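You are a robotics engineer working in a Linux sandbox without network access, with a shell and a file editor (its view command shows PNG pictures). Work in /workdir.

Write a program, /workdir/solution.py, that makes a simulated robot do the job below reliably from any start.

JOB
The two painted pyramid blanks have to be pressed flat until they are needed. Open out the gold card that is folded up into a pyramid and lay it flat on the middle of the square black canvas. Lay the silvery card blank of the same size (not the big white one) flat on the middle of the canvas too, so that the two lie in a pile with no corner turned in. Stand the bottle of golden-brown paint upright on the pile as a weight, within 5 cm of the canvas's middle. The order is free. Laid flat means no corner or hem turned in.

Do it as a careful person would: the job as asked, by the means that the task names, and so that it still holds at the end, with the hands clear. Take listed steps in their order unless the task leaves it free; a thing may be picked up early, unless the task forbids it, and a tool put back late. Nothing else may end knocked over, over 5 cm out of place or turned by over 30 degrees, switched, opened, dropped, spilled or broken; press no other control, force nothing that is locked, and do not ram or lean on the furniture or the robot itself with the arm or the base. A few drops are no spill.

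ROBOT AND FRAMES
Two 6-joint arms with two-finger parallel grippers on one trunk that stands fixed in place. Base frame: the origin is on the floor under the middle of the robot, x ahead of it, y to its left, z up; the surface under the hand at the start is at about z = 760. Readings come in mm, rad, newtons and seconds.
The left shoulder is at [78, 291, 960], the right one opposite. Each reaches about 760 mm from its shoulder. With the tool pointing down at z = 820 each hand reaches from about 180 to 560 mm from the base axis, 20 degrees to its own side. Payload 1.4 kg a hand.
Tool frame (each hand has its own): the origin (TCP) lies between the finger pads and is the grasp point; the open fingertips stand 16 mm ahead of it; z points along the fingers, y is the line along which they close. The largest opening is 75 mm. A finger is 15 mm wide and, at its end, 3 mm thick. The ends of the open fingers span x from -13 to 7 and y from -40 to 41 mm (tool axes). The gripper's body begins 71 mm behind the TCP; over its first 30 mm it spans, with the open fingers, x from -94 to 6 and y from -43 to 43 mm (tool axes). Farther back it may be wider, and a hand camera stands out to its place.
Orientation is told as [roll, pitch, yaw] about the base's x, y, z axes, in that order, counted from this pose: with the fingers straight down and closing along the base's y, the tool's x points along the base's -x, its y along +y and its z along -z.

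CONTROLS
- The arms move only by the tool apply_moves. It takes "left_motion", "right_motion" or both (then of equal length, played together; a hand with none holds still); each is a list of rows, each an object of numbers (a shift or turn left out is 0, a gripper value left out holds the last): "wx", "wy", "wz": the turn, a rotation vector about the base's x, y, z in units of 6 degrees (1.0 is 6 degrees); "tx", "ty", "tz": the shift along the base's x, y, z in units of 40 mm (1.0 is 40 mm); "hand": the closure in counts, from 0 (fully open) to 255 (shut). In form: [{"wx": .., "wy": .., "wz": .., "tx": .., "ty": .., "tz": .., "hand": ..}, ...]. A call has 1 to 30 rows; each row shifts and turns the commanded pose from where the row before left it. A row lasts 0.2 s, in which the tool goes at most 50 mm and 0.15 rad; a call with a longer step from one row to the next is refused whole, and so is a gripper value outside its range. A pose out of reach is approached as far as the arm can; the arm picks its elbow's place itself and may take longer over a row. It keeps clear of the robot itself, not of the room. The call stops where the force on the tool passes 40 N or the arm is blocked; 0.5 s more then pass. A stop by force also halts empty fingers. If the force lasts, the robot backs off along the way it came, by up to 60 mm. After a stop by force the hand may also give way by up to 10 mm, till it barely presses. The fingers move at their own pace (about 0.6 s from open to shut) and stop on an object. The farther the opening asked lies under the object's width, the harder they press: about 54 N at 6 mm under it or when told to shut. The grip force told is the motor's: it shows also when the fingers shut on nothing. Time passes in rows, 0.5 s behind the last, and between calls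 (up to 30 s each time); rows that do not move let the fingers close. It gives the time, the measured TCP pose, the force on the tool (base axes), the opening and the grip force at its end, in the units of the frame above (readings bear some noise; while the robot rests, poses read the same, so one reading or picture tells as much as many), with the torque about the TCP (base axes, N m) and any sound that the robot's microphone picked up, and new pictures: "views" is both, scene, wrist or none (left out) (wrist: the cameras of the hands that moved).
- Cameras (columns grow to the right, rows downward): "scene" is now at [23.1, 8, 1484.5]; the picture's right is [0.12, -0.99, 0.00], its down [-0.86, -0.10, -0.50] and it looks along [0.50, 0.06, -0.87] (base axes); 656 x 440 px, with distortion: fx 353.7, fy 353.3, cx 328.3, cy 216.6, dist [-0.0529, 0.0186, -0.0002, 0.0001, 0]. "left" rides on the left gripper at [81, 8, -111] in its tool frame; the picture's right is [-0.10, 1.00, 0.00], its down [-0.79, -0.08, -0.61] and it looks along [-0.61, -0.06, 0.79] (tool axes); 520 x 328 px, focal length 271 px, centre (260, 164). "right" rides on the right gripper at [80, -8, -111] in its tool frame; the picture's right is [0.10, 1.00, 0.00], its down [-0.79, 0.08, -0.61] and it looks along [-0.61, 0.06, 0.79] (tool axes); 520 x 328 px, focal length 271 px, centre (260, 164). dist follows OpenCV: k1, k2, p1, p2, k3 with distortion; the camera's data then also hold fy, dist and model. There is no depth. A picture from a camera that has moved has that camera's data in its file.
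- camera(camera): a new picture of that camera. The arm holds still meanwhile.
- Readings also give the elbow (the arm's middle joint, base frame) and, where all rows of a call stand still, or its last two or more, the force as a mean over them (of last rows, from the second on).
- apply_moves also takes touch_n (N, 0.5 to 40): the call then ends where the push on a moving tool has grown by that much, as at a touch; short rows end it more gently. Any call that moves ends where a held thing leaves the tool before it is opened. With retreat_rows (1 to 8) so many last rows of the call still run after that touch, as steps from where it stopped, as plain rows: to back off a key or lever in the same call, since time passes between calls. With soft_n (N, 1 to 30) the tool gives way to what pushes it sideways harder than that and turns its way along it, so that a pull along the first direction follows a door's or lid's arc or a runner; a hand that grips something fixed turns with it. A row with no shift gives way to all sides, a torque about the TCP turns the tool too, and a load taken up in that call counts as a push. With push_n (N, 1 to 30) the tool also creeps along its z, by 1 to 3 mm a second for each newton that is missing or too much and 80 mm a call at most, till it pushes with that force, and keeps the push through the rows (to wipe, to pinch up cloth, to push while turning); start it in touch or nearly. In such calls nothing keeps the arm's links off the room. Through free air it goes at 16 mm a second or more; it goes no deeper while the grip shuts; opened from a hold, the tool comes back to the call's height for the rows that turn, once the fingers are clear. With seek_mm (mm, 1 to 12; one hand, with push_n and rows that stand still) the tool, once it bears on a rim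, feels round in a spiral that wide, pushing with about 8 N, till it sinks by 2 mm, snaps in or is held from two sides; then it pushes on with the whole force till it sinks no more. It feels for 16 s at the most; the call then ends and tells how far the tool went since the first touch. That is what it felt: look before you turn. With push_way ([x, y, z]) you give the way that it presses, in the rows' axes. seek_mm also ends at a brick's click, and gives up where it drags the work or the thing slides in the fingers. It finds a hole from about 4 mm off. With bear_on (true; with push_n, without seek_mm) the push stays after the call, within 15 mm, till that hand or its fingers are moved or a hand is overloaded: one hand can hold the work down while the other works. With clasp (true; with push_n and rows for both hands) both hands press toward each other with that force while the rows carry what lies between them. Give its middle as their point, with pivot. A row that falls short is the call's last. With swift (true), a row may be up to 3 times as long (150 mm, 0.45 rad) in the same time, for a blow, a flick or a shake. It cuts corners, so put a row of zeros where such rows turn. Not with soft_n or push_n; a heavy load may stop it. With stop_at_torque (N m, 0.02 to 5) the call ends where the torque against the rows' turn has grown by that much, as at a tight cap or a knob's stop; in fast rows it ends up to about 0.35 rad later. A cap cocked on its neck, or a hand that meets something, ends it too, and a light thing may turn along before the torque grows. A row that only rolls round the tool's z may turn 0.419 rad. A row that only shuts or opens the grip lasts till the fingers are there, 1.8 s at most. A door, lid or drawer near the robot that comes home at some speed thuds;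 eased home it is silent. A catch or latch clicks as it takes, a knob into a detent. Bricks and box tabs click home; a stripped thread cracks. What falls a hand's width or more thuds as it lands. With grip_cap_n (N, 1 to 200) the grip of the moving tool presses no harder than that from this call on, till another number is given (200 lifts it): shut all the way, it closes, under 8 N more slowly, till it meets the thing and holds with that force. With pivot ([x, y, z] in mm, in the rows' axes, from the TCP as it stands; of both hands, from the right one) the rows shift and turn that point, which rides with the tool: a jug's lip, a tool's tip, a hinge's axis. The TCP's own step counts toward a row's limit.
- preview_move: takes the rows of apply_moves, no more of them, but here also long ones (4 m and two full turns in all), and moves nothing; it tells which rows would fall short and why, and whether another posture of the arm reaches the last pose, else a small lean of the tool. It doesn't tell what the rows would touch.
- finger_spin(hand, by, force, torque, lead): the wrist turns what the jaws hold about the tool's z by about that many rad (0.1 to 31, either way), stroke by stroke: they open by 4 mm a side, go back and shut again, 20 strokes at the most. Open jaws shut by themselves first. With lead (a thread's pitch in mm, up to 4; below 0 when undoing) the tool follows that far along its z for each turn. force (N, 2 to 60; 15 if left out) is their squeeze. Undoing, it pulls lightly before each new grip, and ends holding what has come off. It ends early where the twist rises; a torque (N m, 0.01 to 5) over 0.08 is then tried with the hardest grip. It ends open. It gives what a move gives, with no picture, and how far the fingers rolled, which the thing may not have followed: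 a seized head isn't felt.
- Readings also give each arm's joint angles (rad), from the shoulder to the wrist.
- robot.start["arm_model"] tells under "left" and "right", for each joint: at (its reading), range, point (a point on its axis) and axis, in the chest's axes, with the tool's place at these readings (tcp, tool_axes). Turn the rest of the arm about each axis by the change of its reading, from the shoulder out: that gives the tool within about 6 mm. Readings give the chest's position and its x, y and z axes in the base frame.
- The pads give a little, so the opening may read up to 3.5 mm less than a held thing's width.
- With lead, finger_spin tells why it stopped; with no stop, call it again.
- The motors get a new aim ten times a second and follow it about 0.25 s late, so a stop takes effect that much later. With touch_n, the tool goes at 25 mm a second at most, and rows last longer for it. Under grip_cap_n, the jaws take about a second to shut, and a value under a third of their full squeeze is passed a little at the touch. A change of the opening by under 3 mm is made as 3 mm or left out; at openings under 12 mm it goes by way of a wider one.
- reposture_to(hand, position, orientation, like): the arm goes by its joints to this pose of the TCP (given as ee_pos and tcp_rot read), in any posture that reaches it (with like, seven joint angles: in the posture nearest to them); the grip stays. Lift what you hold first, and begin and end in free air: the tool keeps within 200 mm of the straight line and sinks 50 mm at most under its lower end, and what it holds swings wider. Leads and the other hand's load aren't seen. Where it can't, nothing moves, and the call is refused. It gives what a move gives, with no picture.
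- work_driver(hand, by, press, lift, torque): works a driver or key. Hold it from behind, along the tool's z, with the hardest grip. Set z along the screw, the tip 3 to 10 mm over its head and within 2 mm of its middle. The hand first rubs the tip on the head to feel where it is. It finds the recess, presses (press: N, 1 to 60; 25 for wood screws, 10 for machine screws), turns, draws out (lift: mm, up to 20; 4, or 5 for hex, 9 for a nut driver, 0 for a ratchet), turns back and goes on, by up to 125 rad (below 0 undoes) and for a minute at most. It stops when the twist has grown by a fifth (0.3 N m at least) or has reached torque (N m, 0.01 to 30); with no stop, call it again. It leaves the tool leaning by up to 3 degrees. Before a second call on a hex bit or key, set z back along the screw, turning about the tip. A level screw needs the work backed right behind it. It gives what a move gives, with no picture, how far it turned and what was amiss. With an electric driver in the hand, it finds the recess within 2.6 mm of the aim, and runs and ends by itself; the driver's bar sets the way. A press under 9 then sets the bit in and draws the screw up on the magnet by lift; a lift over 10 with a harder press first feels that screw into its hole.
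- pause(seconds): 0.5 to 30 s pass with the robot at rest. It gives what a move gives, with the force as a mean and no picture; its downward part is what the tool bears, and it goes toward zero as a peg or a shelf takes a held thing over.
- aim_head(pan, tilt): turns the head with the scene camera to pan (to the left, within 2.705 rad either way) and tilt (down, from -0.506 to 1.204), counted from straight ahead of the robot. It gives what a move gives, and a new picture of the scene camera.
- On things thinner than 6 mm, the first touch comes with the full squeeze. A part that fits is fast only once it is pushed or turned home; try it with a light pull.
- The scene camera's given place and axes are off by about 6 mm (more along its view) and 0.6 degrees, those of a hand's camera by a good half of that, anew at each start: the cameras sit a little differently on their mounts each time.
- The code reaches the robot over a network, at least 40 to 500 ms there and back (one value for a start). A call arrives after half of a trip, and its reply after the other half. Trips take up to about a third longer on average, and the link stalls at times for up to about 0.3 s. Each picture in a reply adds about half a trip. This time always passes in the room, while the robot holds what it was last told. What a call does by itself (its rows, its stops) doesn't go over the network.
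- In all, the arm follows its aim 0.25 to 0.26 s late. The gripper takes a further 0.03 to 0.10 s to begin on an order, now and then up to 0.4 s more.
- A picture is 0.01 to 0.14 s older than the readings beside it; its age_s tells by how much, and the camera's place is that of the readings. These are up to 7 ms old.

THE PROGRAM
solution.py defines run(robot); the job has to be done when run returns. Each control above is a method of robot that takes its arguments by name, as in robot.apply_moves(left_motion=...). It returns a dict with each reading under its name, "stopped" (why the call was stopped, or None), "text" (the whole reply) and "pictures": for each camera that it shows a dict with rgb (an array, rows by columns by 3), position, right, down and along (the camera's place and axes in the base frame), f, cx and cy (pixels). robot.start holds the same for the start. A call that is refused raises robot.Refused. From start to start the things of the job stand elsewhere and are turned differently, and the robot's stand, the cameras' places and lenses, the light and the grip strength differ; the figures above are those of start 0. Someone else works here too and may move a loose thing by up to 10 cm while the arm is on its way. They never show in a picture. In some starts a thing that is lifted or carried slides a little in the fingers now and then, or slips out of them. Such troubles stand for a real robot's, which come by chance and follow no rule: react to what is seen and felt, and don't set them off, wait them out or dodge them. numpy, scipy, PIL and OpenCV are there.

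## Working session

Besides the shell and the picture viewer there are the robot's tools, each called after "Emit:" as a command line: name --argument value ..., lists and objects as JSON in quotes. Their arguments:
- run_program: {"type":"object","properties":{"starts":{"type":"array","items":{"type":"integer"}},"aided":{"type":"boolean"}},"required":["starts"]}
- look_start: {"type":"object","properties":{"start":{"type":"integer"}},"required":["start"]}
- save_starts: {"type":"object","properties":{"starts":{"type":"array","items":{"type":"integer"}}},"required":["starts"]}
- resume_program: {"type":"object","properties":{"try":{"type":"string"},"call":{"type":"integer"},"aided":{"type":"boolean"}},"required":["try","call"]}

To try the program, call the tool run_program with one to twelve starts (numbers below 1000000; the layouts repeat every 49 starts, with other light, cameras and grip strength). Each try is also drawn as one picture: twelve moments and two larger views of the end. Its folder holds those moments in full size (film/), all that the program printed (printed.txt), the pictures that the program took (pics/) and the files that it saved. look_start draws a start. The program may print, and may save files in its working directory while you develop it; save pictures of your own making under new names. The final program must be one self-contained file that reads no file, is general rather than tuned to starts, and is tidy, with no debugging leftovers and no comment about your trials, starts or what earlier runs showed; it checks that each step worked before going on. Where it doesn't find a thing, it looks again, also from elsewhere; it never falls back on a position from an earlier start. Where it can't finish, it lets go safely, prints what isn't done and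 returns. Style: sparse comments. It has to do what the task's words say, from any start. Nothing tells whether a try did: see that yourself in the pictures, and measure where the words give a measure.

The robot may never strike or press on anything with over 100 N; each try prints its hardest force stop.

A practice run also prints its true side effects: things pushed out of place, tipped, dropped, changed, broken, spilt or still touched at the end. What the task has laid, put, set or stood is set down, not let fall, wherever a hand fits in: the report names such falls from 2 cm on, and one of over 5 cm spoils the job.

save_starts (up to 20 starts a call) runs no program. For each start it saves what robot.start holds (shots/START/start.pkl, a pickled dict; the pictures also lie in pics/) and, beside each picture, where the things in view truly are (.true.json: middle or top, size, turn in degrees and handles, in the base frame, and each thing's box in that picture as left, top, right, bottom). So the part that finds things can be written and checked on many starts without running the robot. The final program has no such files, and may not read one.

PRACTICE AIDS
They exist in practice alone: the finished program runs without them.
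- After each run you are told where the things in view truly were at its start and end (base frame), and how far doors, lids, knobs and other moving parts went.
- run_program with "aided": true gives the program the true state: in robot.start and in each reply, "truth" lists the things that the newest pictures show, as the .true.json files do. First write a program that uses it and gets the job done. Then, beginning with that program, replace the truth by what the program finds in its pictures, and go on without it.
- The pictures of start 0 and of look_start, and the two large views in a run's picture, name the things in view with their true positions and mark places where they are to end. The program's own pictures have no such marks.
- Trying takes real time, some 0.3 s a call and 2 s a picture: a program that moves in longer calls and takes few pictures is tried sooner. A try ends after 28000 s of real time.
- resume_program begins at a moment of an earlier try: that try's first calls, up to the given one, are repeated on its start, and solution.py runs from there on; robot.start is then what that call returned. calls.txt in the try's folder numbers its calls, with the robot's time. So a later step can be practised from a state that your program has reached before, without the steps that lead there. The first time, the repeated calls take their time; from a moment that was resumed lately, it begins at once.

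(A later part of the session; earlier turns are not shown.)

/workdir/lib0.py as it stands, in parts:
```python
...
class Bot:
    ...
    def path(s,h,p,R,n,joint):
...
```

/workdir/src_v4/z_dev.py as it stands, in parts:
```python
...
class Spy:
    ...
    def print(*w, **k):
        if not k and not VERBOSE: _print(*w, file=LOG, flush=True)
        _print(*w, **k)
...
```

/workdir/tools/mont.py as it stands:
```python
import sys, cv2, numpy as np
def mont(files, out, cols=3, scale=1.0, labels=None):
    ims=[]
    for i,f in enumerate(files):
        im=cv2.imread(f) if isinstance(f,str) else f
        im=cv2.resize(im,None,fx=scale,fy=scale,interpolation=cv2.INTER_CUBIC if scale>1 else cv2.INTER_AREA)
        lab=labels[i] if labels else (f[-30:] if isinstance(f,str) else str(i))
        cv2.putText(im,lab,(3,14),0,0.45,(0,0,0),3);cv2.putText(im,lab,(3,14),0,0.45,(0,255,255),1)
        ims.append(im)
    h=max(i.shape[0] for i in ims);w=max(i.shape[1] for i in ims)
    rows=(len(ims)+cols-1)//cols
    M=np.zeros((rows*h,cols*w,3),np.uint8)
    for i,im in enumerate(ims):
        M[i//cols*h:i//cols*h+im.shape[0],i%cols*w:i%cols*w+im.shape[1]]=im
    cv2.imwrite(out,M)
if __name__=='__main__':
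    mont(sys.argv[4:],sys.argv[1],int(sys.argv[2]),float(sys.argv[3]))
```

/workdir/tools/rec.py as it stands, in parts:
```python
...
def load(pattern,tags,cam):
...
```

```bash
cd /workdir && cat src/b_view.py src/c_find.py
```

```text
from a_motion import *


class View:
    """A picture with its camera."""

    def __init__(self, picture, shift=(0, 0, 0)):
        self.rgb = picture["rgb"].astype(np.float32)
        self.origin = np.array(picture["position"], float) + shift
        self.axes = np.array([picture["right"], picture["down"], picture["along"]], float)
        self.focal = np.array([picture["f"], picture.get("fy", picture["f"])])
        self.centre = np.array([picture["cx"], picture["cy"]]) - 0.5
        self.k1, self.k2 = picture.get("dist", (0, 0))[:2]

    def bulge(self, xy):
        r2 = np.minimum((xy ** 2).sum(-1, keepdims=True), 2)
        return 1 + r2 * (self.k1 + r2 * self.k2)

    def project(self, points):
        local = (points - self.origin) @ self.axes.T
        xy = local[..., :2] / np.maximum(local[..., 2:], 1)
        return xy * self.bulge(xy) * self.focal + self.centre

    def ray(self, pixels):
        seen = xy = (np.asarray(pixels, float) - self.centre) / self.focal
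        for _ in range(5):
            xy = seen / self.bulge(xy)
        return xy @ self.axes[:2] + self.axes[2]

    def hit(self, pixels, z):
        ray = self.ray(pixels)
        return self.origin + ray * (z - self.origin[2]) / ray[..., 2:]

    def mask(self, *shapes, margin=1):
        """1 where the convex faces of the shapes show, else 0."""
        mask = np.zeros(self.rgb.shape[:2], np.float32)
        for faces in shapes:
            for face in np.int32(self.project(faces).round()).reshape(-1, faces.shape[-2], 2):
                cv2.fillConvexPoly(mask, face, 1)
        return cv2.dilate(mask, np.ones((2 * margin + 1,) * 2))

    def channel(self, weights, blur=0.7):
        return cv2.GaussianBlur(self.rgb @ np.float32(weights), (0, 0), blur)


RED, GREEN, BLUE = np.eye(3)


def sample(image, pixels):
    flat = np.float32(pixels).reshape(-1, 2)
    padded = np.resize(flat, (-(-len(flat) // 1024), 1024, 2))
    values = cv2.remap(image, padded, None, cv2.INTER_LINEAR, borderMode=cv2.BORDER_REPLICATE)
    return values.reshape(-1, *image.shape[2:])[:len(flat)].reshape(pixels.shape[:-1] + image.shape[2:])


def grid(*axes):
    return np.stack(np.meshgrid(*axes, indexing="ij"), -1).reshape(-1, len(axes))


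def find_corner(view, corner, diagonal):
    """Pixel of a light card's square corner near where it is expected, or None."""
    light = view.channel(GREEN)
    pixel = view.project(corner)
    edges = [view.project(corner + 50 * heading(diagonal + turn)) - pixel for turn in (45, -45)]
    angles = [np.arctan2(e[1], e[0]) for e in edges]
    inward = np.sign(np.sin(angles[1] - angles[0]))
    steps = np.linspace(4, 44, 11)[:, None]
    for reach, pitch, gap, fan in ((75, 2.5, 2.5, 13), (3, 0.5, 1.2, 41)):
        spots = pixel + grid(*[np.arange(-reach, reach + pitch, pitch)] * 2)
        scores = []
        for angle, side in zip(angles, (inward, -inward)):
            turned = angle + np.linspace(-0.3, 0.3, fan)
            along = np.stack([np.cos(turned), np.sin(turned)], -1)[:, None]
            across = side * gap * along[..., ::-1] * [-1, 1]
            points = spots[:, None, None] + steps * along
            step = sample(light, points + across) - sample(light, points - across)
            scores.append(np.tanh(step / 70).mean(-1).max(-1))
        best = np.argmax(scores[0] + scores[1])
        pixel = spots[best]
    return pixel if min(scores[0][best], scores[1][best]) > 0.2 else None


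def find_fingertip(view, tip, knuckle):
    """Pixel of the dark fingertip near where it is expected, or None."""
    red = view.channel(RED)
    (u, v), root = np.round(view.project(tip)).astype(int), np.round(view.project(knuckle)).astype(int)
    left, top = u - 40, v - 22
    window = red[top:root[1] + 10, left:u + 30]
    dark, ground = np.percentile(window[-20:], 15), np.percentile(window[:10], 20)
    if ground < dark + 50:
        return None
    _, labels = cv2.connectedComponents(np.uint8(window < 0.6 * dark + 0.4 * ground))
    finger = np.bincount(labels[-20:].ravel(), minlength=2)[1:].argmax() + 1
    rows, columns = np.nonzero(labels == finger)
    if len(rows) < 100:
        return None
    pixel = np.array([left + columns[rows <= rows.min() + 3].mean(), top + rows.min()])
    return pixel if np.linalg.norm(pixel - (u, v)) < 20 else None
from b_view import *

TABLE_Z = 760.0
CANVAS_Z = 776.0
CANVAS_HALF = 135.0
CARD_HALF = 108.0
APEX_OFFSET = 16.0
CREASE = CARD_HALF * np.sqrt(2)
PYRAMID_HEIGHT, OPEN_HEIGHT, FLAT_HEIGHT = 88.0, 62.0, 20.0
BOTTLE_RADIUS = 32.0
BOTTLE = ((32, 0, 32, 50), (32, 50, 29, 62), (29, 62, 19, 73), (18.5, 80, 18.5, 99))
CAP_Z = 91.0
STAND_FRONT, STAND_TOP = 170.0, 870.0
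STAND = grid((0, STAND_FRONT), (-390, 390), [STAND_TOP])[[0, 1, 3, 2]]
TABLE_AREA = grid(np.arange(200, 900, 6.0), np.arange(-520, 520, 6.0))
MATCH = []  #dev


def spokes(poses, degrees, radius, z):
    """Points round each pose's (x, y) at the given angles."""
    turn = np.radians(degrees)
    x, y = poses[:, :1] + radius * np.cos(turn), poses[:, 1:2] + radius * np.sin(turn)
    return np.stack(np.broadcast_arrays(x, y, z), -1)


def blank_shape(poses, base):
    """A blank's three faces; a pose is x, y, the way to its notch and the height of its apex."""
    height = np.clip(poses[:, 3:], 0, PYRAMID_HEIGHT)
    radius = np.sqrt(CREASE ** 2 - height ** 2)
    spread = 2 * np.degrees(np.arcsin(CARD_HALF / radius))
    corners = spokes(poses, poses[:, 2:3] + 180 + spread * [-1.5, -0.5, 0.5, 1.5], radius, base)
    apex = np.c_[poses[:, :2], base + height][:, None].repeat(3, 1)
    return np.stack([apex, corners[:, :3], corners[:, 1:]], 2)


def on_blank(pose, points):
    """How far inside a blank's outline the points lie; negative outside."""
    faces = blank_shape(pose[None], 0.0)[0, ..., :2]
    outline = np.float32(np.r_[faces[0, :2], faces[:, 2]])
    return np.array([cv2.pointPolygonTest(outline, (x, y), True) for x, y in points[:, :2].tolist()])


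def canvas_shape(poses):
    rim = poses[:, 2:3] + [45, 135, 225, 315]
    return np.stack([spokes(poses, rim, CANVAS_HALF * np.sqrt(2), z) for z in (TABLE_Z, CANVAS_Z)], 1)


def bottle_shape(poses, eye):
    """Outlines of the bottle's round parts (radius and height of foot and top) as the eye sees them."""
    way = poses - eye
    away, distance = np.degrees(np.arctan2(way[:, 1:2], way[:, :1])), np.hypot(way[:, :1], way[:, 1:2])
    faces, shares = [], np.linspace(-1, 1, 8)
    for wide, low, narrow, high in BOTTLE:
        lean = (-(way[:, 2:] + low) * (wide - narrow) / (high - low) - wide) / distance
        edge = np.degrees(np.arccos(np.clip(lean, -0.7, 0.7)))
        far, near = away + edge * shares, away + 180 - (180 - edge) * shares
        top = spokes(poses, np.where(way[:, 2:] + high < 0, far, near), narrow, poses[:, 2:] + high)
        foot = spokes(poses, np.where(way[:, 2:] + low < 0, near, far), wide, poses[:, 2:] + low)
        faces.append(np.concatenate([top, foot[:, ::-1]], 1))
    return np.stack(faces, 1)


def sides(faces):
    """Sides of convex pixel polygons, with their outward normals and lengths."""
    along = np.roll(faces, -1, 2) - faces
    length = np.linalg.norm(along, axis=-1, keepdims=True) + 1e-6
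    normal = along[..., ::-1] * np.float32([1, -1]) / length
    return along, normal * np.sign((normal * faces * length).sum((2, 3), keepdims=True)), length


def covered(pixels, faces):
    normal = sides(faces)[1]
    depth = normal.reshape(len(faces), -1, 2) @ pixels.swapaxes(1, 2) - (normal * faces).sum(-1).reshape(len(faces), -1, 1)
    return (depth.reshape(*faces.shape[:3], -1) < 0).all(2).any(1)


def outline_match(view, image, faces, gap, hidden=None):
    """How clearly some layer of the image is lighter inside the shapes' outlines than outside, from -1 to 1."""
    faces = np.float32(view.project(faces))
    along, normal, length = (part[:, :, :, None] for part in sides(faces))
    count = max(2, int((16 if gap > 2 else 32) / faces.shape[2]))
    points = faces[:, :, :, None] + along * np.float32(np.arange(count) + 0.5)[:, None] / count
    inner, outer = ((points + way * gap * normal).reshape(len(faces), -1, 2) for way in (-1, 1))
    weight = length.repeat(count, 3).reshape(len(faces), -1) * ~covered(outer, faces)
    whole = weight.sum(1)
    weight = weight * (abs(outer / view.centre - 1).max(-1) < 0.98)
    if hidden is not None:
        weight = weight * (1 - np.maximum(sample(hidden, outer), sample(hidden, inner)))
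    step = np.tanh(np.atleast_3d(sample(image, inner) - sample(image, outer)).max(-1))
    return ((step * weight).sum(1) + 0.3 * (whole - weight.sum(1))) / whole


def best_fit(match, poses, jitter, least=-np.inf, gaps=(6, 5, 4, 3, 2.5, 2, 1.5, 1.5)):
    """Refines the most promising poses; gives the best, or None if it matches too little."""
    random = np.random.default_rng(0)
    for i, gap in enumerate(gaps):
        scores = np.concatenate([match(part, gap) for part in np.array_split(poses, len(poses) // 1000 + 1)])
        order = np.argsort(-scores)
        kept = poses[order[:max(10, 200 >> i)]]
        trials = kept.repeat(1000 // len(kept), 0)
        poses = np.r_[kept, trials + random.normal(size=trials.shape) * jitter * 0.68 ** i]
    MATCH.append(scores.max())  #dev
    return kept[0] if scores.max() > least else None


def scatter(view, likely, z, near, reach, count, *ranges):
    """Random poses whose middles show where the picture is likely, within reach of near if that is given."""
    spots = TABLE_AREA if near is None else near[:2] + grid(*[np.linspace(-reach, reach, 31)] * 2)
    good = sample(np.float32(likely), view.project(np.c_[spots, np.full(len(spots), z)])) > 0.5
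    spots = spots[good] if good.any() else spots
    random = np.random.default_rng(1)
    return np.column_stack([spots[random.integers(len(spots), size=count)]]
                           + [random.uniform(low, high, count) for low, high in ranges])


def find_canvas(view, last=None):
    """The canvas's x, y and turn, or None."""
    red, green = view.channel(RED), view.channel(GREEN)
    black = -np.clip(np.maximum((red - 80) / 30, (red - green - 15) / 20), 0, 2.5)
    hidden = np.maximum(view.mask(STAND), (green > 110) & (green > 0.8 * red))

    def match(poses, gap):
        moved = 0 if last is None else np.linalg.norm(poses[:, :2] - last[:2], axis=1)
        return outline_match(view, black, canvas_shape(poses), gap, hidden) - np.minimum(moved / 1500, 0.05)

    poses = scatter(view, cv2.dilate(black, np.ones((91, 91))) > -0.5, CANVAS_Z, None, 0, 30000, (0, 90))
    return best_fit(match, np.r_[poses, around(last, (8, 8, 3))], (6, 6, 3), 0.42)


def around(pose, spread, count=3000):
    """Random poses near one that is known, if any is."""
    return np.empty((0, len(spread))) if pose is None else np.random.default_rng(5).normal(pose, spread, (count, len(spread)))


def find_gold(view, base, hidden, last=None):
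    """The gold blank's pose, or None."""
    gold = np.minimum(view.channel(GREEN - BLUE, 1.0), np.maximum(view.channel(GREEN - 0.6 * RED, 1.0), 0)) / 18
    image = gold + np.clip((view.channel(GREEN) - 110) / 120, 0, 0.4)

    def match(poses, gap):
        closed_again = last is not None and last[3] < OPEN_HEIGHT and poses[:, 3] > OPEN_HEIGHT
        return outline_match(view, image, blank_shape(poses, base), gap, hidden) - 0.15 * closed_again

    poses = scatter(view, cv2.dilate(gold, np.ones((9, 9))) > 0.5, base + 40, None, 0, 30000, (0, 360), (0, 100))
    pose = best_fit(match, np.r_[poses, around(last, (20, 20, 8, 25))], (6, 6, 4, 6), 0.4)
    return pose if pose is None else np.r_[pose[:3], np.clip(pose[3], 0, PYRAMID_HEIGHT)]


def seam_darkness(view, pose, az, base):
    """How much darker than both its sides the pyramid's ridge towards az is."""
    shares = np.linspace(0.5, 0.9, 12)[:, None, None]
    ridge = at_height(pose, base + pose[3]) + shares * (125 * heading(az) - pose[3] * UP)
    light = sample(view.channel(GREEN), view.project(ridge + np.linspace(-21, 21, 15)[:, None] * heading(az + 90)))
    return np.median(np.minimum(light[:, :4].max(1), light[:, -4:].max(1)) - light[:, 4:-4].min(1))


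def find_silver(view, base, hidden, gold, last=None):
    """The silver blank's pose, or None; where its notch is covered, it is taken to point as it last did."""
    light, hidden = view.channel(GREEN) / 50, np.maximum(hidden, view.mask(blank_shape(gold[None], base)))

    def match(poses, gap):
        turned = 0 if last is None else abs(wrap(poses[:, 2] - last[2]))
        return outline_match(view, light, blank_shape(poses, base), gap, hidden) - np.clip(turned - 30, 0, 40) / 700

    poses = scatter(view, view.channel(GREEN - 0.6 * RED) > 0, base, gold, 170, 35000, (0, 360), (0, 0))
    return best_fit(match, np.r_[poses, around(last, (15, 15, 6, 0))], (6, 6, 3, 0), 0.45)


def bottleness(view):
    """The bottle is darker than the cards and dishes, and less red than the table."""
    return np.dstack([view.channel(-RED), view.channel(GREEN - RED)]) / 50


def find_bottle(view, base, near=None):
    """The middle of the foot of the upright bottle with a black cap and golden-brown paint, or None."""
    image, colours = bottleness(view), cv2.GaussianBlur(view.rgb, (0, 0), 1.2)

    def match(poses, gap):
        cap, paint = (sample(colours, view.project(poses + z * UP)) for z in (92, 48))
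        flaws = np.clip(cap[:, 0] / 60 - 1, 0, 1) + np.clip(4 * paint[:, 2] / (paint[:, 1] + 5) - 2.8, 0, 1)
        return outline_match(view, image, bottle_shape(poses, view.origin), gap) - flaws / 2

    poses = scatter(view, view.channel(RED) < 80, base + 92, near, 40, 15000, (base, base))
    return best_fit(match, poses, (4, 4, 0), 0.6, (4, 3, 2.5, 2, 1.5, 1.5))


def moved(faces, pivot, moves):
    """The faces under each move: a shift, and a turn in degrees about the pivot."""
    turned = (faces - pivot).reshape(-1, 3) @ rot(np.radians(moves[:, 3:])).swapaxes(1, 2)
    return (turned + pivot + moves[:, None, :3]).reshape(-1, *faces.shape)


def cards_shift(view, faces, pivot, fingers):
    """How far a point of the cards shows from where it is expected in a hand's picture, or None."""
    image, hidden, spread = view.channel(GREEN) / 50, view.mask(fingers), np.array([20, 20, 10, 3, 3, 4])

    def match(moves, gap):
        return outline_match(view, image, moved(faces, pivot, moves), gap, hidden) - 0.05 * ((moves / spread) ** 2).mean(1)

    move = best_fit(match, around(0, spread, 15000), (6, 6, 5, 2, 2, 2), 0.33, (14, 11, 8, 6, 5, 4, 3, 2.5, 2))
    return None if move is None else move[:3]


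def cap_shift(view, foot, doubt):
    """How far the bottle's cap shows from where it is expected in a hand's picture, or None."""
    black, paint = -np.log(view.channel(RED) + 15) / 0.7, bottleness(view)
    faces, spread = bottle_shape(foot[None], view.origin)[0], np.array([doubt, doubt, doubt, 3, 3, 1])

    def match(moves, gap):
        bottle = moved(faces, foot + CAP_Z * UP, moves)
        both = outline_match(view, black, bottle[:, -1:], gap) + outline_match(view, paint, bottle, gap)
        return both / 2 - 0.02 * ((moves / spread) ** 2).mean(1)

    move = best_fit(match, around(0, spread, 6000), (4, 4, 4, 2, 2, 1), 0.45, (10, 7, 5, 4, 3, 2, 1.5, 1.5))
    return None if move is None else move[:3]


class Scene:
    """What a picture of the head's camera shows; a thing that is not found is None."""

    def __init__(self, picture, last=None):
        self.view = view = View(picture)
        self.canvas, self.bottle = find_canvas(view, last and last.canvas), find_bottle(view, TABLE_Z)
        self.gold = self.silver = None
        if self.canvas is None:
            return
        self.middle, self.base = at_height(self.canvas, CANVAS_Z), TABLE_Z + 3
        if self.bottle is not None and self.surface(self.bottle) > TABLE_Z:
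            self.bottle = find_bottle(view, CANVAS_Z + 2, self.bottle)
        hidden = view.mask(STAND, *([] if self.bottle is None else bottle_shape(self.bottle[None], view.origin)), margin=2)
        self.gold = find_gold(view, self.base, hidden, last and last.gold)
        if self.gold is not None and self.surface(self.gold) > TABLE_Z:
            self.base = CANVAS_Z + 3
            self.gold = find_gold(view, self.base, hidden, self.gold)
        if self.gold is not None:
            self.silver = find_silver(view, self.base, hidden, self.gold, last and last.silver)
        if self.silver is not None and self.gold[3] > PYRAMID_HEIGHT - 3:
            self.gold[2] = self.seam(last)

    def seam(self, last):
        """The way to the open ridge of the closed pyramid, whose outline does not tell it."""
        ridges = self.gold[2] + np.array([0, 120, 240])
        if last is None:
            facing = azimuth(self.view.origin[:2] - self.gold[:2])
            return max(ridges, key=lambda az: seam_darkness(self.view, self.gold, az, self.base) - abs(wrap(az - facing)) / 8)
        return min(ridges, key=lambda az: abs(wrap(az - self.silver[2] - last.gold[2] + last.silver[2])))

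    def miss(self, blank):
        """The way from a blank's middle, which lies between its apex and its centre of area, to the canvas's."""
        return at_height(self.middle - at_height(blank, 0) + APEX_OFFSET * heading(blank[2]), 0)

    def pile(self):
        return blank_shape(np.array([self.gold, self.silver]), self.base).reshape(6, 3, 3)

    def missing(self):
        things = {"canvas": self.canvas, "gold card": self.gold, "silver card": self.silver, "bottle": self.bottle}
        return [name for name, pose in things.items() if pose is None]

    def on_canvas(self, points):
        """How far inside the canvas's rim the points lie; negative outside."""
        local = (points[..., :2] - self.canvas[:2]) @ rot_z(self.canvas[2])[:2, :2]
        return CANVAS_HALF - abs(local).max(-1)

    def surface(self, point):
        return CANVAS_Z if self.on_canvas(point) > 0 else TABLE_Z

    def on_silver(self, x, y):
        """A point of the silver blank, with x towards its notch."""
        point = at_height(self.silver, 0) + rot_z(self.silver[2]) @ [x, y, 0]
        return at_height(point, self.surface(point) + 1)

    def on_gold(self, az, radius):
        """A point of the gold blank; az counts from its notch."""
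        height = self.gold[3] * max(1 - radius / CARD_HALF, 0)
        return at_height(self.gold, self.base + height) + radius * heading(self.gold[2] + az)

    @cached_property
    def free_map(self):
        view = self.view
        busy = np.zeros(view.rgb.shape[:2], np.uint8)
        for weights in (GREEN, RED / 2):
            busy |= cv2.morphologyEx(view.channel(weights, 1.0), cv2.MORPH_GRADIENT, np.ones((3, 3))) > 22
        busy = busy * (1 - view.mask(canvas_shape(self.canvas[None]), bottle_shape(self.bottle[None], view.origin),
                                     self.pile(), margin=5))
        spots = grid(np.arange(0, 1100, 5.0), np.arange(-800, 800, 5.0), [TABLE_Z]).reshape(220, 320, 3)
        taken = (sample(busy, view.project(spots)) > 0.5) & (spots[..., 0] > 250)
        return 5 * cv2.distanceTransform(np.uint8(~taken), cv2.DIST_L2, 5)

    def free_space(self, points):
        """Distance over the table to the nearest thing that is no part of the job."""
        return sample(self.free_map, (points[..., 1::-1] + [800, 0]) / 5)
```

```bash
cd /workdir && cat tools/brief.py tools/rec.py tools/ed.py; ls runs | tail -15; ls runs/034_start108; cat runs/034_start108/log.txt | cut -c1-260
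```

```text
import sys,glob,re
# compact per-run summary
for d in sorted(glob.glob('/workdir/runs/'+sys.argv[1]+'*')):
    L=open(d+'/log.txt').read().split('\n');o=[]
    for l in L:
        if l.startswith('room'): o.append(re.sub(r'\s+',' ',re.sub(r"'\w+': ",'',l)).replace('.',''))
        elif l.startswith('miss ahead'): w=l.split();o.append(f'm{float(w[2]):.0f},{float(w[4]):.0f}'+('' if w[5]=='True' else '?'))
        elif l.startswith('creep'): o.append('cr%d'%max(int(w.split('/')[2]) for w in l.split()[1:]))
        elif l.startswith(('grip','aside','carried','pin','slid','bottle over')): o.append(l)
        elif l.startswith('gold shift'): o.append('G'+l.split()[2][0]+l.split()[-1])
        elif l.startswith('bottle tilt'): pass
        elif 'STOP' in l: o.append(l.strip()[:90])
        elif l.startswith(('Trouble','Not')): o.append('!!'+l)
    T=[l for l in L if 'TRUE' in l] or [l for l in L if 'LOOK' in l]
    print('==',d.split('/')[-1],re.sub(r' +',' ','|'.join(o)).replace('. ',' ').replace('.]',']')[:int(sys.argv[2]) if len(sys.argv)>2 else 900]);print('  END',T[-1].strip()[:200])
import sys,glob,pickle,cv2,numpy as np,re
sys.path.insert(0,'/workdir/tools')
from mont import mont
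def load(pattern,tags,cam):
    out=[]
    for r in sorted(glob.glob('/workdir/runs/'+pattern+'*')):
        try: R=pickle.load(open(r+'/rec.pkl','rb'))
        except Exception: continue
        for tag,P,T,rep in R:
            if re.fullmatch(tags,tag) and cam in P:
                p=dict(P[cam]);p['rgb']=cv2.imdecode(p['rgb'],1);out.append((r.split('/')[-1],tag,p,T,rep))
    return out
if __name__=='__main__':
    # pattern tags cam cols scale [x0 y0 x1 y1]
    D=load(*sys.argv[1:4]);box=list(map(int,sys.argv[6:10]))
    ims=[d[2]['rgb'][:,:,::-1].copy() for d in D]
    if box: ims=[i[box[1]:box[3],box[0]:box[2]] for i in ims]
    mont(ims,'/workdir/view/a.png',int(sys.argv[4]),float(sys.argv[5]),[d[0].replace('start','')+' '+d[1] for d in D])
def ed(f,*pairs):
    f='/workdir/src/'+f;s=open(f).read()
    for a,b in zip(pairs[::2],pairs[1::2]):
        assert s.count(a)==1,(s.count(a),a)
        s=s.replace(a,b)
    open(f,'w').write(s)
def cut(f,start,end,new):
    f='/workdir/src/'+f;s=open(f).read();i=s.index(start);j=s.index(end,i+1) if end else len(s)
    open(f,'w').write(s[:i]+new+s[j:])
033_start107
033_start108
033_start109
033_start111
033_start113
034_start108
034_start111
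034_start114
034_start115
034_start116
034_start118
034_start119
034_start120
034_start125
034_start135
calls.txt
film
film.png
log.txt
pics
printed.txt
rec.pkl
solution.py
[3] LOOK can [320.  -0.  88.] sil [386, 144, 346, 0] gold [425, 155, 177, 88] bot [464, -264, 760] [0.77 0.83 0.75 0.76]
    TRUE can [312  -2] sil [382 134] c387 az -15 top 7 open 1.0 gold [419 144] c438 az 178 top 91 open 0.73 w [564 436] bot [ 450 -265] z 0.0 tilt 0
bare [269.  75. -15.] -132
room [0. 0. 0.] az 35 bottle gap 159 [ 31.  33.  35.  55.  84. 108.] {'slant': 43, 'strain': 0, 'stand': 91, 'clutter': 34, 'beside': 25}
touch left tip z 760 lag -3 held 9 now 0.3
mount [-0.4  1.9 -0.1]
hover corner [-22.  -7.   2.]
touch right tip z 767 lag -4 held 10 now 0.2
miss ahead 18.8 aside -5.9 True
creep 0/0.0/9 -0/0.3/8 0/0.5/7 0/0.3/8 0/0.5/7
grip 1.4
carried 1.4
[38] LOOK can [322.  -0.  89.] sil [3, 22, 63, 0] gold [-2, 70, 260, 84] bot [462, -263, 760] [0.55 0.84 0.53 0.56 0.69]
    TRUE can [312  -2] sil [ 6 25] c6 az 62 top 46 open 1.0 gold [ 1 68] c66 az -100 top 101 open 0.76 w [564 436] bot [ 450 -265] z 0.0 tilt 0
[44] LOOK can [319.  -1.  88.] sil [2, 16, 65, 0] gold [-2, 66, 262, 84] bot [465, -263, 760] [0.68 0.83 0.54 0.57 0.68]
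    TRUE can [312  -2] sil [ 5 18] c7 az 64 top 20 open 1.0 gold [-2 64] c62 az -99 top 102 open 0.77 w [564 436] bot [ 450 -265] z 0.0 tilt 0
gold shift left stance -40 30 [ -6. -14.   6.] 0.52
touch left tip z 781 lag -2 held 7 now 0.0
[56] LOOK can [322.  -1.  88.] sil [3, 9, 63, 0] gold [-19, 36, 259, 33] bot [462, -263, 760] [0.66 0.83 0.66 0.72 0.6 ]
    TRUE can [312  -2] sil [ 8 11] c10 az 62 top 21 open 1.0 gold [-18  33] c53 az -102 top 51 open 1.0 w [564 436] bot [ 450 -265] z 0.0 tilt 0
pin [-19. -70.   1.] 28
gold shift right stance 65 30 [-17.   2.  -3.] 0.6
touch right tip z 779 lag -2 held 12 now 0.5
gold shift left stance -65 30 [-13.  -8.   4.] 0.57
touch left tip z 782 lag -2 held 8 now 0.4
slid [ 12. -58.   0.] [ 10. -53.   1.]
[79] LOOK can [321.   0.  88.] sil [3, -29, 55, 0] gold [-17, -1, 255, 3] bot [463, -264, 760] [0.67 0.83 0.65 0.73 0.57]
    TRUE can [312  -2] sil [  7 -27] c46 az 55 top 38 open 1.0 gold [-17  -1] c22 az -107 top 44 open 1.0 w [564 436] bot [ 450 -265] z 0.0 tilt 0
pin [ -18. -102.    1.] 29
gold shift right stance 65 30 [-19.   5.   1.] 0.71
touch right tip z 778 lag -3 held 12 now 0.5
gold shift left stance -40 30 [ -6. -10.   1.] 0.45
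touch left tip z 782 lag -1 held 7 now 0.0
slid [  7. -57.   0.] [  8. -54.   1.]
[102] LOOK can [322.   1.  89.] sil [7, -54, 49, 0] gold [-8, -23, 252, 0] bot [462, -265, 760] [0.62 0.83 0.51 0.55 0.53]
    TRUE can [312  -2] sil [ 12 -55] c71 az 50 top 40 open 1.0 gold [-10 -18] c4 az -112 top 60 open 1.0 w [564 436] bot [ 450 -265] z 0.0 tilt 0
pin [ -22. -113.    1.] 22
gold shift right stance 90 30 [-20.   0.   6.] 0.6
touch right tip z 780 lag -1 held 12 now 0.7
gold shift left stance 20 30 [-19.  -8.  -4.] 0.41
touch left tip z 779 lag -3 held 6 now -0.1
slid [  0. -58.   0.] [  7. -50.   0.]
[125] LOOK can [323.   1.  89.] sil [9, -74, 34, 0] gold [5, -43, 243, 0] bot [461, -265, 760] [0.57 0.83 0.55 0.56 0.5 ]
    TRUE can [312  -2] sil [ 15 -77] c88 az 36 top 44 open 1.0 gold [  4 -36] c27 az -121 top 61 open 1.0 w [564 436] bot [ 450 -265] z 0.0 tilt 0
pin [ -28. -119.    1.] 15
gold shift right stance 65 30 [-22.   0.  14.] 0.57
touch right tip z 778 lag -1 held 10 now 0.1
gold shift left stance -20 30 None 0.3
Trouble: the cards are not where they were
[139] LOOK can [324.   1.  89.] sil [8, -71, 35, 0] gold [4, -36, 242, 0] bot [460, -265, 760] [0.57 0.83 0.56 0.58 0.54]
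    TRUE can [312  -2] sil [ 15 -72] c83 az 35 top 36 open 1.0 gold [  5 -29] c22 az -123 top 58 open 1.0 w [564 436] bot [ 450 -265] z 0.0 tilt 0
pin [ -29. -116.    1.] 17
gold shift right stance 65 30 [-20.   2.   7.] 0.63
touch right tip z 779 lag -1 held 11 now 0.2
gold shift left stance -20 30 None 0.32
Trouble: the cards are not where they were
[153] LOOK can [324.   1.  89.] sil [8, -69, 35, 0] gold [5, -33, 241, 0] bot [460, -265, 760] [0.58 0.83 0.55 0.58 0.54]
    TRUE can [312  -2] sil [ 15 -69] c80 az 35 top 35 open 1.0 gold [  5 -27] c21 az -123 top 58 open 1.0 w [564 436] bot [ 450 -265] z 0.0 tilt 0
pin [ -28. -114.    1.] 17
gold shift right stance 65 30 [-18.   3.   4.] 0.63
touch right tip z 779 lag -1 held 10 now 0.1
gold shift left stance -20 30 None 0.3
Trouble: the cards are not where they were
[167] LOOK can [320.   1.  89.] sil [12, -65, 34, 0] gold [9, -29, 240, 0] bot [464, -265, 760] [0.56 0.83 0.55 0.57 0.54]
    TRUE can [312  -2] sil [ 15 -65] c76 az 34 top 34 open 1.0 gold [  6 -23] c19 az -124 top 58 open 1.0 w [564 436] bot [ 450 -265] z 0.0 tilt 0
pin [ -32. -114.    1.] 19
gold shift right stance 65 30 [-20.   2.   8.] 0.67
touch right tip z 779 lag -1 held 10 now 0.1
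gold shift left stance -20 30 [-14.  -7.   3.] 0.33
touch left tip z 782 lag -3 held 8 now 0.5
slid [-18. -59.   0.] [ -9. -53.   0.]
[190] LOOK can [320.   1.  89.] sil [7, -90, 22, 0] gold [10, -59, 228, 0] bot [464, -265, 760] [0.56 0.83 0.5  0.52 0.52]
    TRUE can [312  -2] sil [ 11 -95] c102 az 24 top 47 open 1.0 gold [ 12 -45] c43 az -135 top 69 open 1.0 w [564 436] bot [ 450 -265] z 0.0 tilt 0
gold shift left stance -20 30 [-18. -12.  -1.] 0.39
touch left tip z 782 lag -2 held 8 now 0.2
slid [-7. 72.  0.] [-5. 71.  0.]
[203] LOOK can [320.   0.  89.] sil [14, -31, 36, 0] gold [8, 8, 238, 0] bot [464, -264, 760] [0.58 0.83 0.47 0.52 0.54]
    TRUE can [312  -2] sil [ 17 -31] c43 az 35 top 37 open 1.0 gold [ 7 17] c33 az -125 top 66 open 1.0 w [564 436] bot [ 450 -265] z 0.0 tilt 0
pin [-30. -93.   1.] 31
gold shift right stance 65 30 [-22.   1.  10.] 0.64
touch right tip z 779 lag 0 held 10 now 0.2
gold shift left stance -20 30 [-16. -10.   8.] 0.41
touch left tip z 781 lag -2 held 7 now 0.0
slid [-15. -62.   0.] [ -9. -60.   1.]
[226] LOOK can [322.   2.  89.] sil [5, -63, 24, 0] gold [8, -25, 228, 0] bot [462, -266, 760] [0.57 0.83 0.48 0.53 0.53]
    TRUE can [312  -2] sil [ 10 -63] c71 az 25 top 44 open 1.0 gold [ 10 -13] c21 az -135 top 69 open 1.0 w [564 436] bot [ 450 -265] z 0.0 tilt 0
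pin [ -61. -110.    1.] 24
gold shift right stance 90 30 [-16.   1.  14.] 0.57
touch right tip z 781 lag 0 held 12 now 0.3
gold shift left stance -40 40 [-11. -11.  -4.] 0.39
touch left tip z 783 lag -2 held 9 now 0.5
slid [-28. -57.   0.] [-18. -53.   0.]
[249] LOOK can [322.   1.  88.] sil [-10, -86, 11, 0] gold [8, -54, 214, 0] bot [462, -265, 760] [0.59 0.83 0.44 0.49 0.53]
    TRUE can [312  -1] sil [ -6 -91] c98 az 12 top 44 open 1.0 gold [  6 -45] c45 az -153 top 74 open 1.0 w [564 436] bot [ 450 -266] z 0.0 tilt 0
pin [ -87. -109.    1.] 21
gold shift right stance 90 30 [-15.  -3.  16.] 0.48
touch right tip z 781 lag 0 held 12 now 0.4
gold shift left stance -40 40 None 0.31
Trouble: the cards are not where they were
[263] LOOK can [322.   1.  88.] sil [-11, -85, 11, 0] gold [8, -54, 213, 0] bot [462, -265, 760] [0.6  0.83 0.45 0.5  0.51]
    TRUE can [312  -1] sil [ -7 -90] c98 az 11 top 41 open 1.0 gold [  5 -43] c43 az -154 top 73 open 1.0 w [564 436] bot [ 450 -266] z 0.0 tilt 0
pin [ -88. -108.    1.] 21
gold shift right stance 90 30 [-15.  -3.  16.] 0.51
touch right tip z 781 lag 1 held 11 now 0.4
gold shift left stance -40 40 None 0.3
Trouble: the cards are not where they were
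[277] LOOK can [321.   1.  88.] sil [-13, -86, 10, 0] gold [5, -54, 213, 0] bot [463, -265, 760] [0.6  0.83 0.46 0.51 0.49]
    TRUE can [312  -1] sil [ -9 -89] c96 az 11 top 40 open 1.0 gold [  4 -42] c42 az -155 top 73 open 1.0 w [564 436] bot [ 450 -266] z 0.0 tilt 0
pin [ -91. -108.    1.] 21
gold shift right stance 90 30 [-16.  -1.  -2.] 0.52
touch right tip z 781 lag 1 held 11 now 0.4
gold shift left stance -40 40 None 0.3
Trouble: the cards are not where they were
[291] LOOK can [321.   1.  88.] sil [-16, -86, 11, 0] gold [-2, -53, 208, 2] bot [463, -265, 760] [0.6  0.83 0.47 0.51 0.47]
    TRUE can [312  -1] sil [-11 -88] c96 az 10 top 40 open 1.0 gold [  2 -41] c41 az -155 top 73 open 1.0 w [564 436] bot [ 450 -266] z 0.0 tilt 0
pin [ -94. -108.    1.] 24
gold shift right stance 90 30 [-16.   0.  -2.] 0.56
touch right tip z 781 lag 3 held 9 now 0.0
gold shift left stance -40 40 [-18. -10.   1.] 0.42
touch left tip z 784 lag -2 held 10 now 0.7
slid [-44. -43.   0.] [-30. -38.   1.]
[314] LOOK can [322.   1.  88.] sil [-15, -101, 0, 0] gold [-19, -77, 185, 5] bot [463, -265, 760] [0.61 0.83 0.48 0.59 0.45]
    TRUE can [312  -1] sil [ -25 -105] c114 az 1 top 44 open 1.0 gold [-21 -74] c70 az -177 top 77 open 1.0 w [564 436] bot [ 450 -266] z 0.0 tilt 0
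gold shift left stance -20 30 [ -6.  -9. -16.] 0.46
touch left tip z 782 lag -1 held 7 now 0.2
slid [17. 88.  0.] [19. 88.  0.]
[327] LOOK can [320.   0.  88.] sil [-2, -31, 19, 0] gold [4, 0, 206, 4] bot [463, -264, 760] [0.61 0.83 0.49 0.53 0.54]
    TRUE can [312  -1] sil [  1 -32] c43 az 20 top 37 open 1.0 gold [-3 -1] c22 az -159 top 77 open 1.0 w [564 436] bot [ 450 -266] z 0.0 tilt 0
pin [-72. -72.   1.] 28
gold shift right stance 90 30 [-16.   2.   2.] 0.61
touch right tip z 781 lag 1 held 11 now 0.2
gold shift left stance -40 40 [-12. -11. -14.] 0.42
touch left tip z 783 lag -3 held 10 now 0.6
slid [-35. -43.   0.] [-23. -40.   1.]
[350] LOOK can [322.   2.  89.] sil [-20, -55, 9, 0] gold [-6, -22, 190, 3] bot [462, -266, 760] [0.6  0.83 0.55 0.63 0.49]
    TRUE can [312  -1] sil [-16 -56] c69 az 9 top 39 open 1.0 gold [ -6 -21] c23 az -172 top 75 open 1.0 w [564 436] bot [ 450 -266] z 0.0 tilt 0
pin [-99. -68.   1.] 28
gold shift right stance 90 30 [-18.  -3.  -5.] 0.48
touch right tip z 781 lag 2 held 10 now 0.2
gold shift left stance -40 40 [ -8. -13. -10.] 0.43
  STOP call 362 None t: 633.6
left_ee_pos: [333.8, 5.4, 910.1]
left_tcp_rot: [-0.696, 0.011, 0.052]
left_contact_force: [-5.5, 2.1, 0.6]
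left_wrist_torque: [0.02, 0.09, -0.02]
left_
Trouble: a move was stopped
  STOP call 363 None t: 634.4
left_ee_pos: [335.9, 3.6, 914.2]
left_tcp_rot: [-0.702, 0.003, 0.051]
left_contact_force: [-1.8, 0.9, -1.1]
left_wrist_torque: [-0.05, -0.04, -0.04]
le
Trouble: a move was stopped
  STOP call 364 None t: 635.3
left_ee_pos: [335.7, 3.7, 917.0]
left_tcp_rot: [-0.696, 0.01, 0.051]
left_contact_force: [1.1, -0.3, -1.6]
left_wrist_torque: [-0.02, -0.05, -0.05]
lef
Trouble: a move was stopped
Not done: the silver card is not on the canvas's middle; the bottle does not stand on the canvas's middle
```

```bash
cd /workdir && python - <<'E'
import sys
sys.path.insert(0,'tools')
from rec import *
D=load('034_start108','survey|draw_silver','scene')
print(len(D))
ims=[d[2]['rgb'][:,:,::-1].copy()[150:370,220:520] for d in D[1:10]]
mont(ims,'view/a.png',3,1.7,[str(i) for i in range(len(ims))])
E
```

```text
21
```

View /workdir/view/a.png

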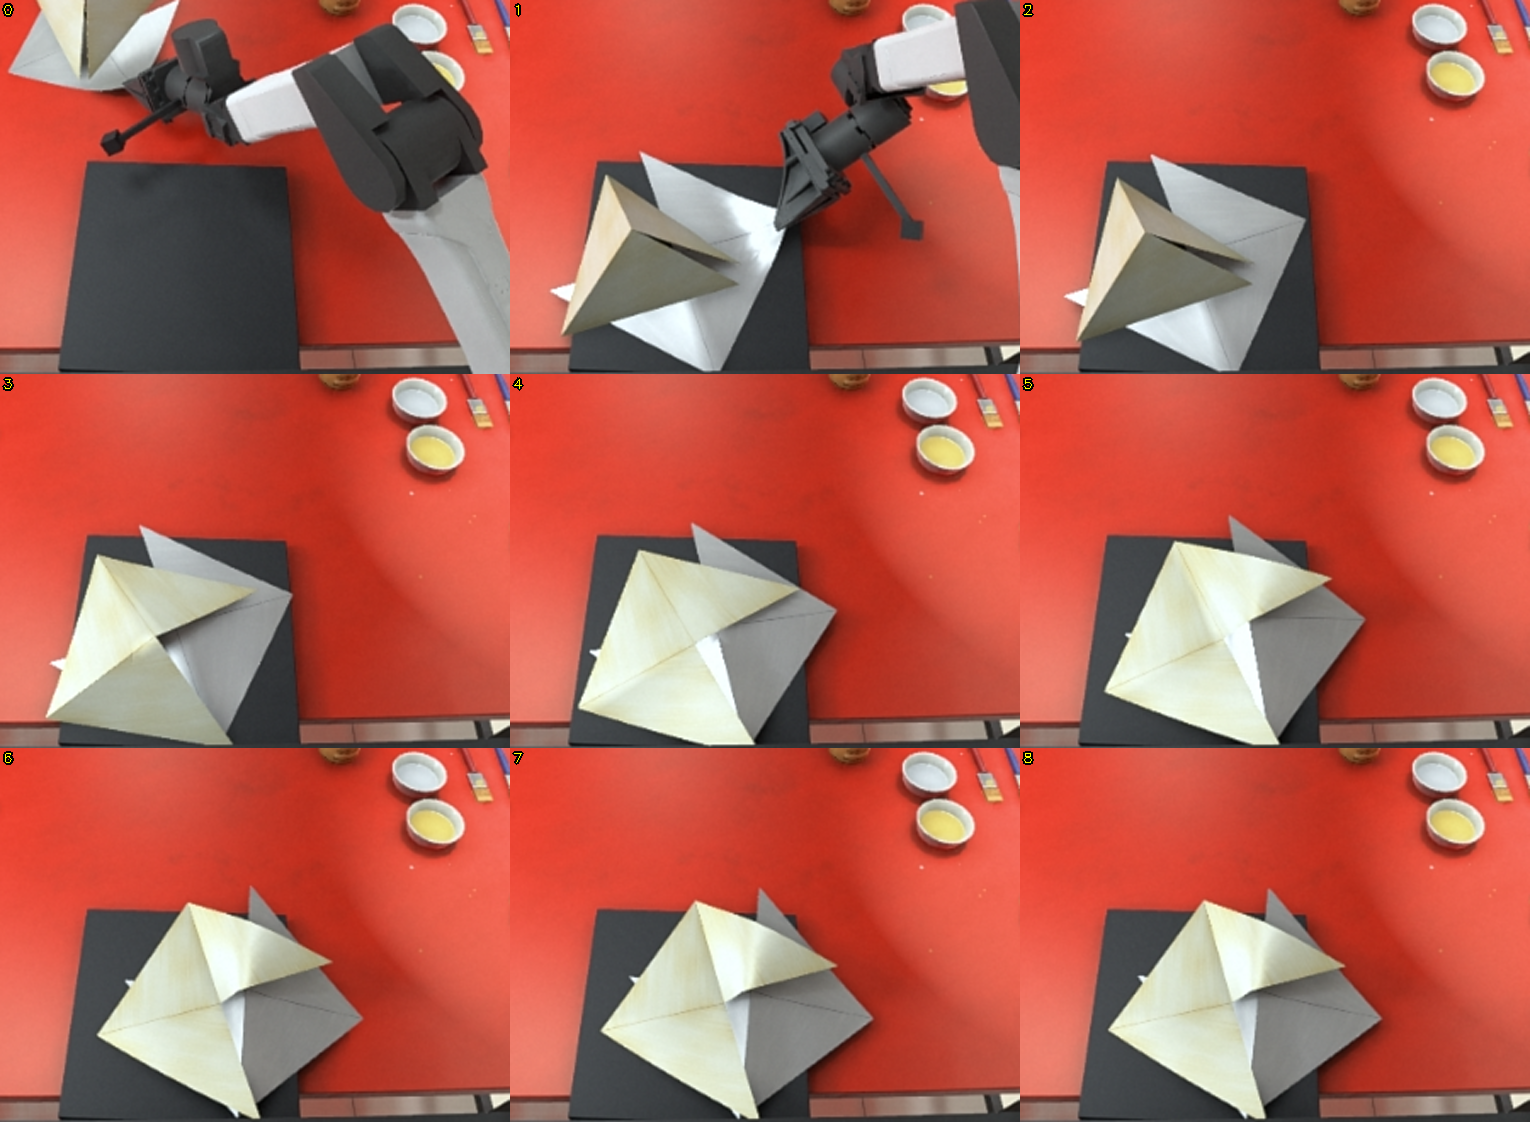

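```bash
cd /workdir && python - <<'E'
import sys
sys.path.insert(0,'tools')
from rec import *
L=load('034_start108','finger_on','left');R=load('034_start108','finger_on','right')
ims=[d[2]['rgb'][:,:,::-1].copy() for d in L[1:4]+R[0:3]+[L[4],L[8],R[6]]]
mont(ims,'view/a.png',3,1.0,[str(i) for i in range(len(ims))])
T=load('034_start108','survey','scene')
for d in T[2:6]:
    for n in ('top silver blank','folded gold pyramid'):
        print({k:v for k,v in d[3][n].items() if k not in ('name','box')})
E
```

```text
{'centre': [308.0, -11.0, 777.0], 'corners': [[174.0, -38.0, 777.0], [360.0, -141.0, 779.0], [466.0, 56.0, 777.0], [275.0, 157.0, 776.0]], 'top_z': 781.0, 'own_corners': [[466.0, 56.0, 777.0], [275.0, 157.0, 776.0], [174.0, -38.0, 777.0], [360.0, -141.0, 779.0]], 'lies_open': 1.0}
{'centre': [297.0, 49.0, 788.0], 'corners': [[175.0, -59.0, 779.0], [367.0, -99.0, 778.0], [420.0, 110.0, 778.0], [209.0, 154.0, 781.0]], 'top_z': 811.0, 'own_corners': [[175.0, -59.0, 779.0], [367.0, -99.0, 778.0], [420.0, 110.0, 778.0], [209.0, 154.0, 781.0]], 'lies_open': 1.0}
{'centre': [304.0, -47.0, 779.0], 'corners': [[169.0, -57.0, 798.0], [338.0, -182.0, 778.0], [470.0, -1.0, 777.0], [289.0, 123.0, 776.0]], 'top_z': 798.0, 'own_corners': [[470.0, -1.0, 777.0], [289.0, 123.0, 776.0], [169.0, -57.0, 798.0], [338.0, -182.0, 778.0]], 'lies_open': 1.0}
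{'centre': [300.0, 17.0, 782.0], 'corners': [[160.0, -73.0, 804.0], [366.0, -138.0, 782.0], [428.0, 68.0, 777.0], [222.0, 130.0, 778.0]], 'top_z': 804.0, 'own_corners': [[160.0, -73.0, 804.0], [366.0, -138.0, 782.0], [428.0, 68.0, 777.0], [222.0, 130.0, 778.0]], 'lies_open': 1.0}
{'centre': [308.0, -73.0, 783.0], 'corners': [[171.0, -72.0, 800.0], [331.0, -207.0, 765.0], [476.0, -38.0, 787.0], [311.0, 94.0, 776.0]], 'top_z': 800.0, 'own_corners': [[476.0, -38.0, 787.0], [311.0, 94.0, 776.0], [171.0, -72.0, 800.0], [331.0, -207.0, 765.0]], 'lies_open': 1.0}
{'centre': [309.0, -5.0, 789.0], 'corners': [[163.0, -86.0, 808.0], [361.0, -159.0, 820.0], [441.0, 35.0, 776.0], [240.0, 113.0, 779.0]], 'top_z': 820.0, 'own_corners': [[163.0, -86.0, 808.0], [361.0, -159.0, 820.0], [441.0, 35.0, 776.0], [240.0, 113.0, 779.0]], 'lies_open': 1.0}
{'centre': [308.0, -90.0, 781.0], 'corners': [[175.0, -58.0, 804.0], [299.0, -225.0, 760.0], [479.0, -96.0, 789.0], [348.0, 71.0, 776.0]], 'top_z': 804.0, 'own_corners': [[479.0, -96.0, 789.0], [348.0, 71.0, 776.0], [175.0, -58.0, 804.0], [299.0, -225.0, 760.0]], 'lies_open': 1.0}
{'centre': [324.0, -26.0, 791.0], 'corners': [[168.0, -81.0, 816.0], [351.0, -184.0, 815.0], [460.0, -10.0, 776.0], [276.0, 100.0, 779.0]], 'top_z': 821.0, 'own_corners': [[168.0, -81.0, 816.0], [351.0, -184.0, 815.0], [460.0, -10.0, 776.0], [276.0, 100.0, 779.0]], 'lies_open': 1.0}
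```

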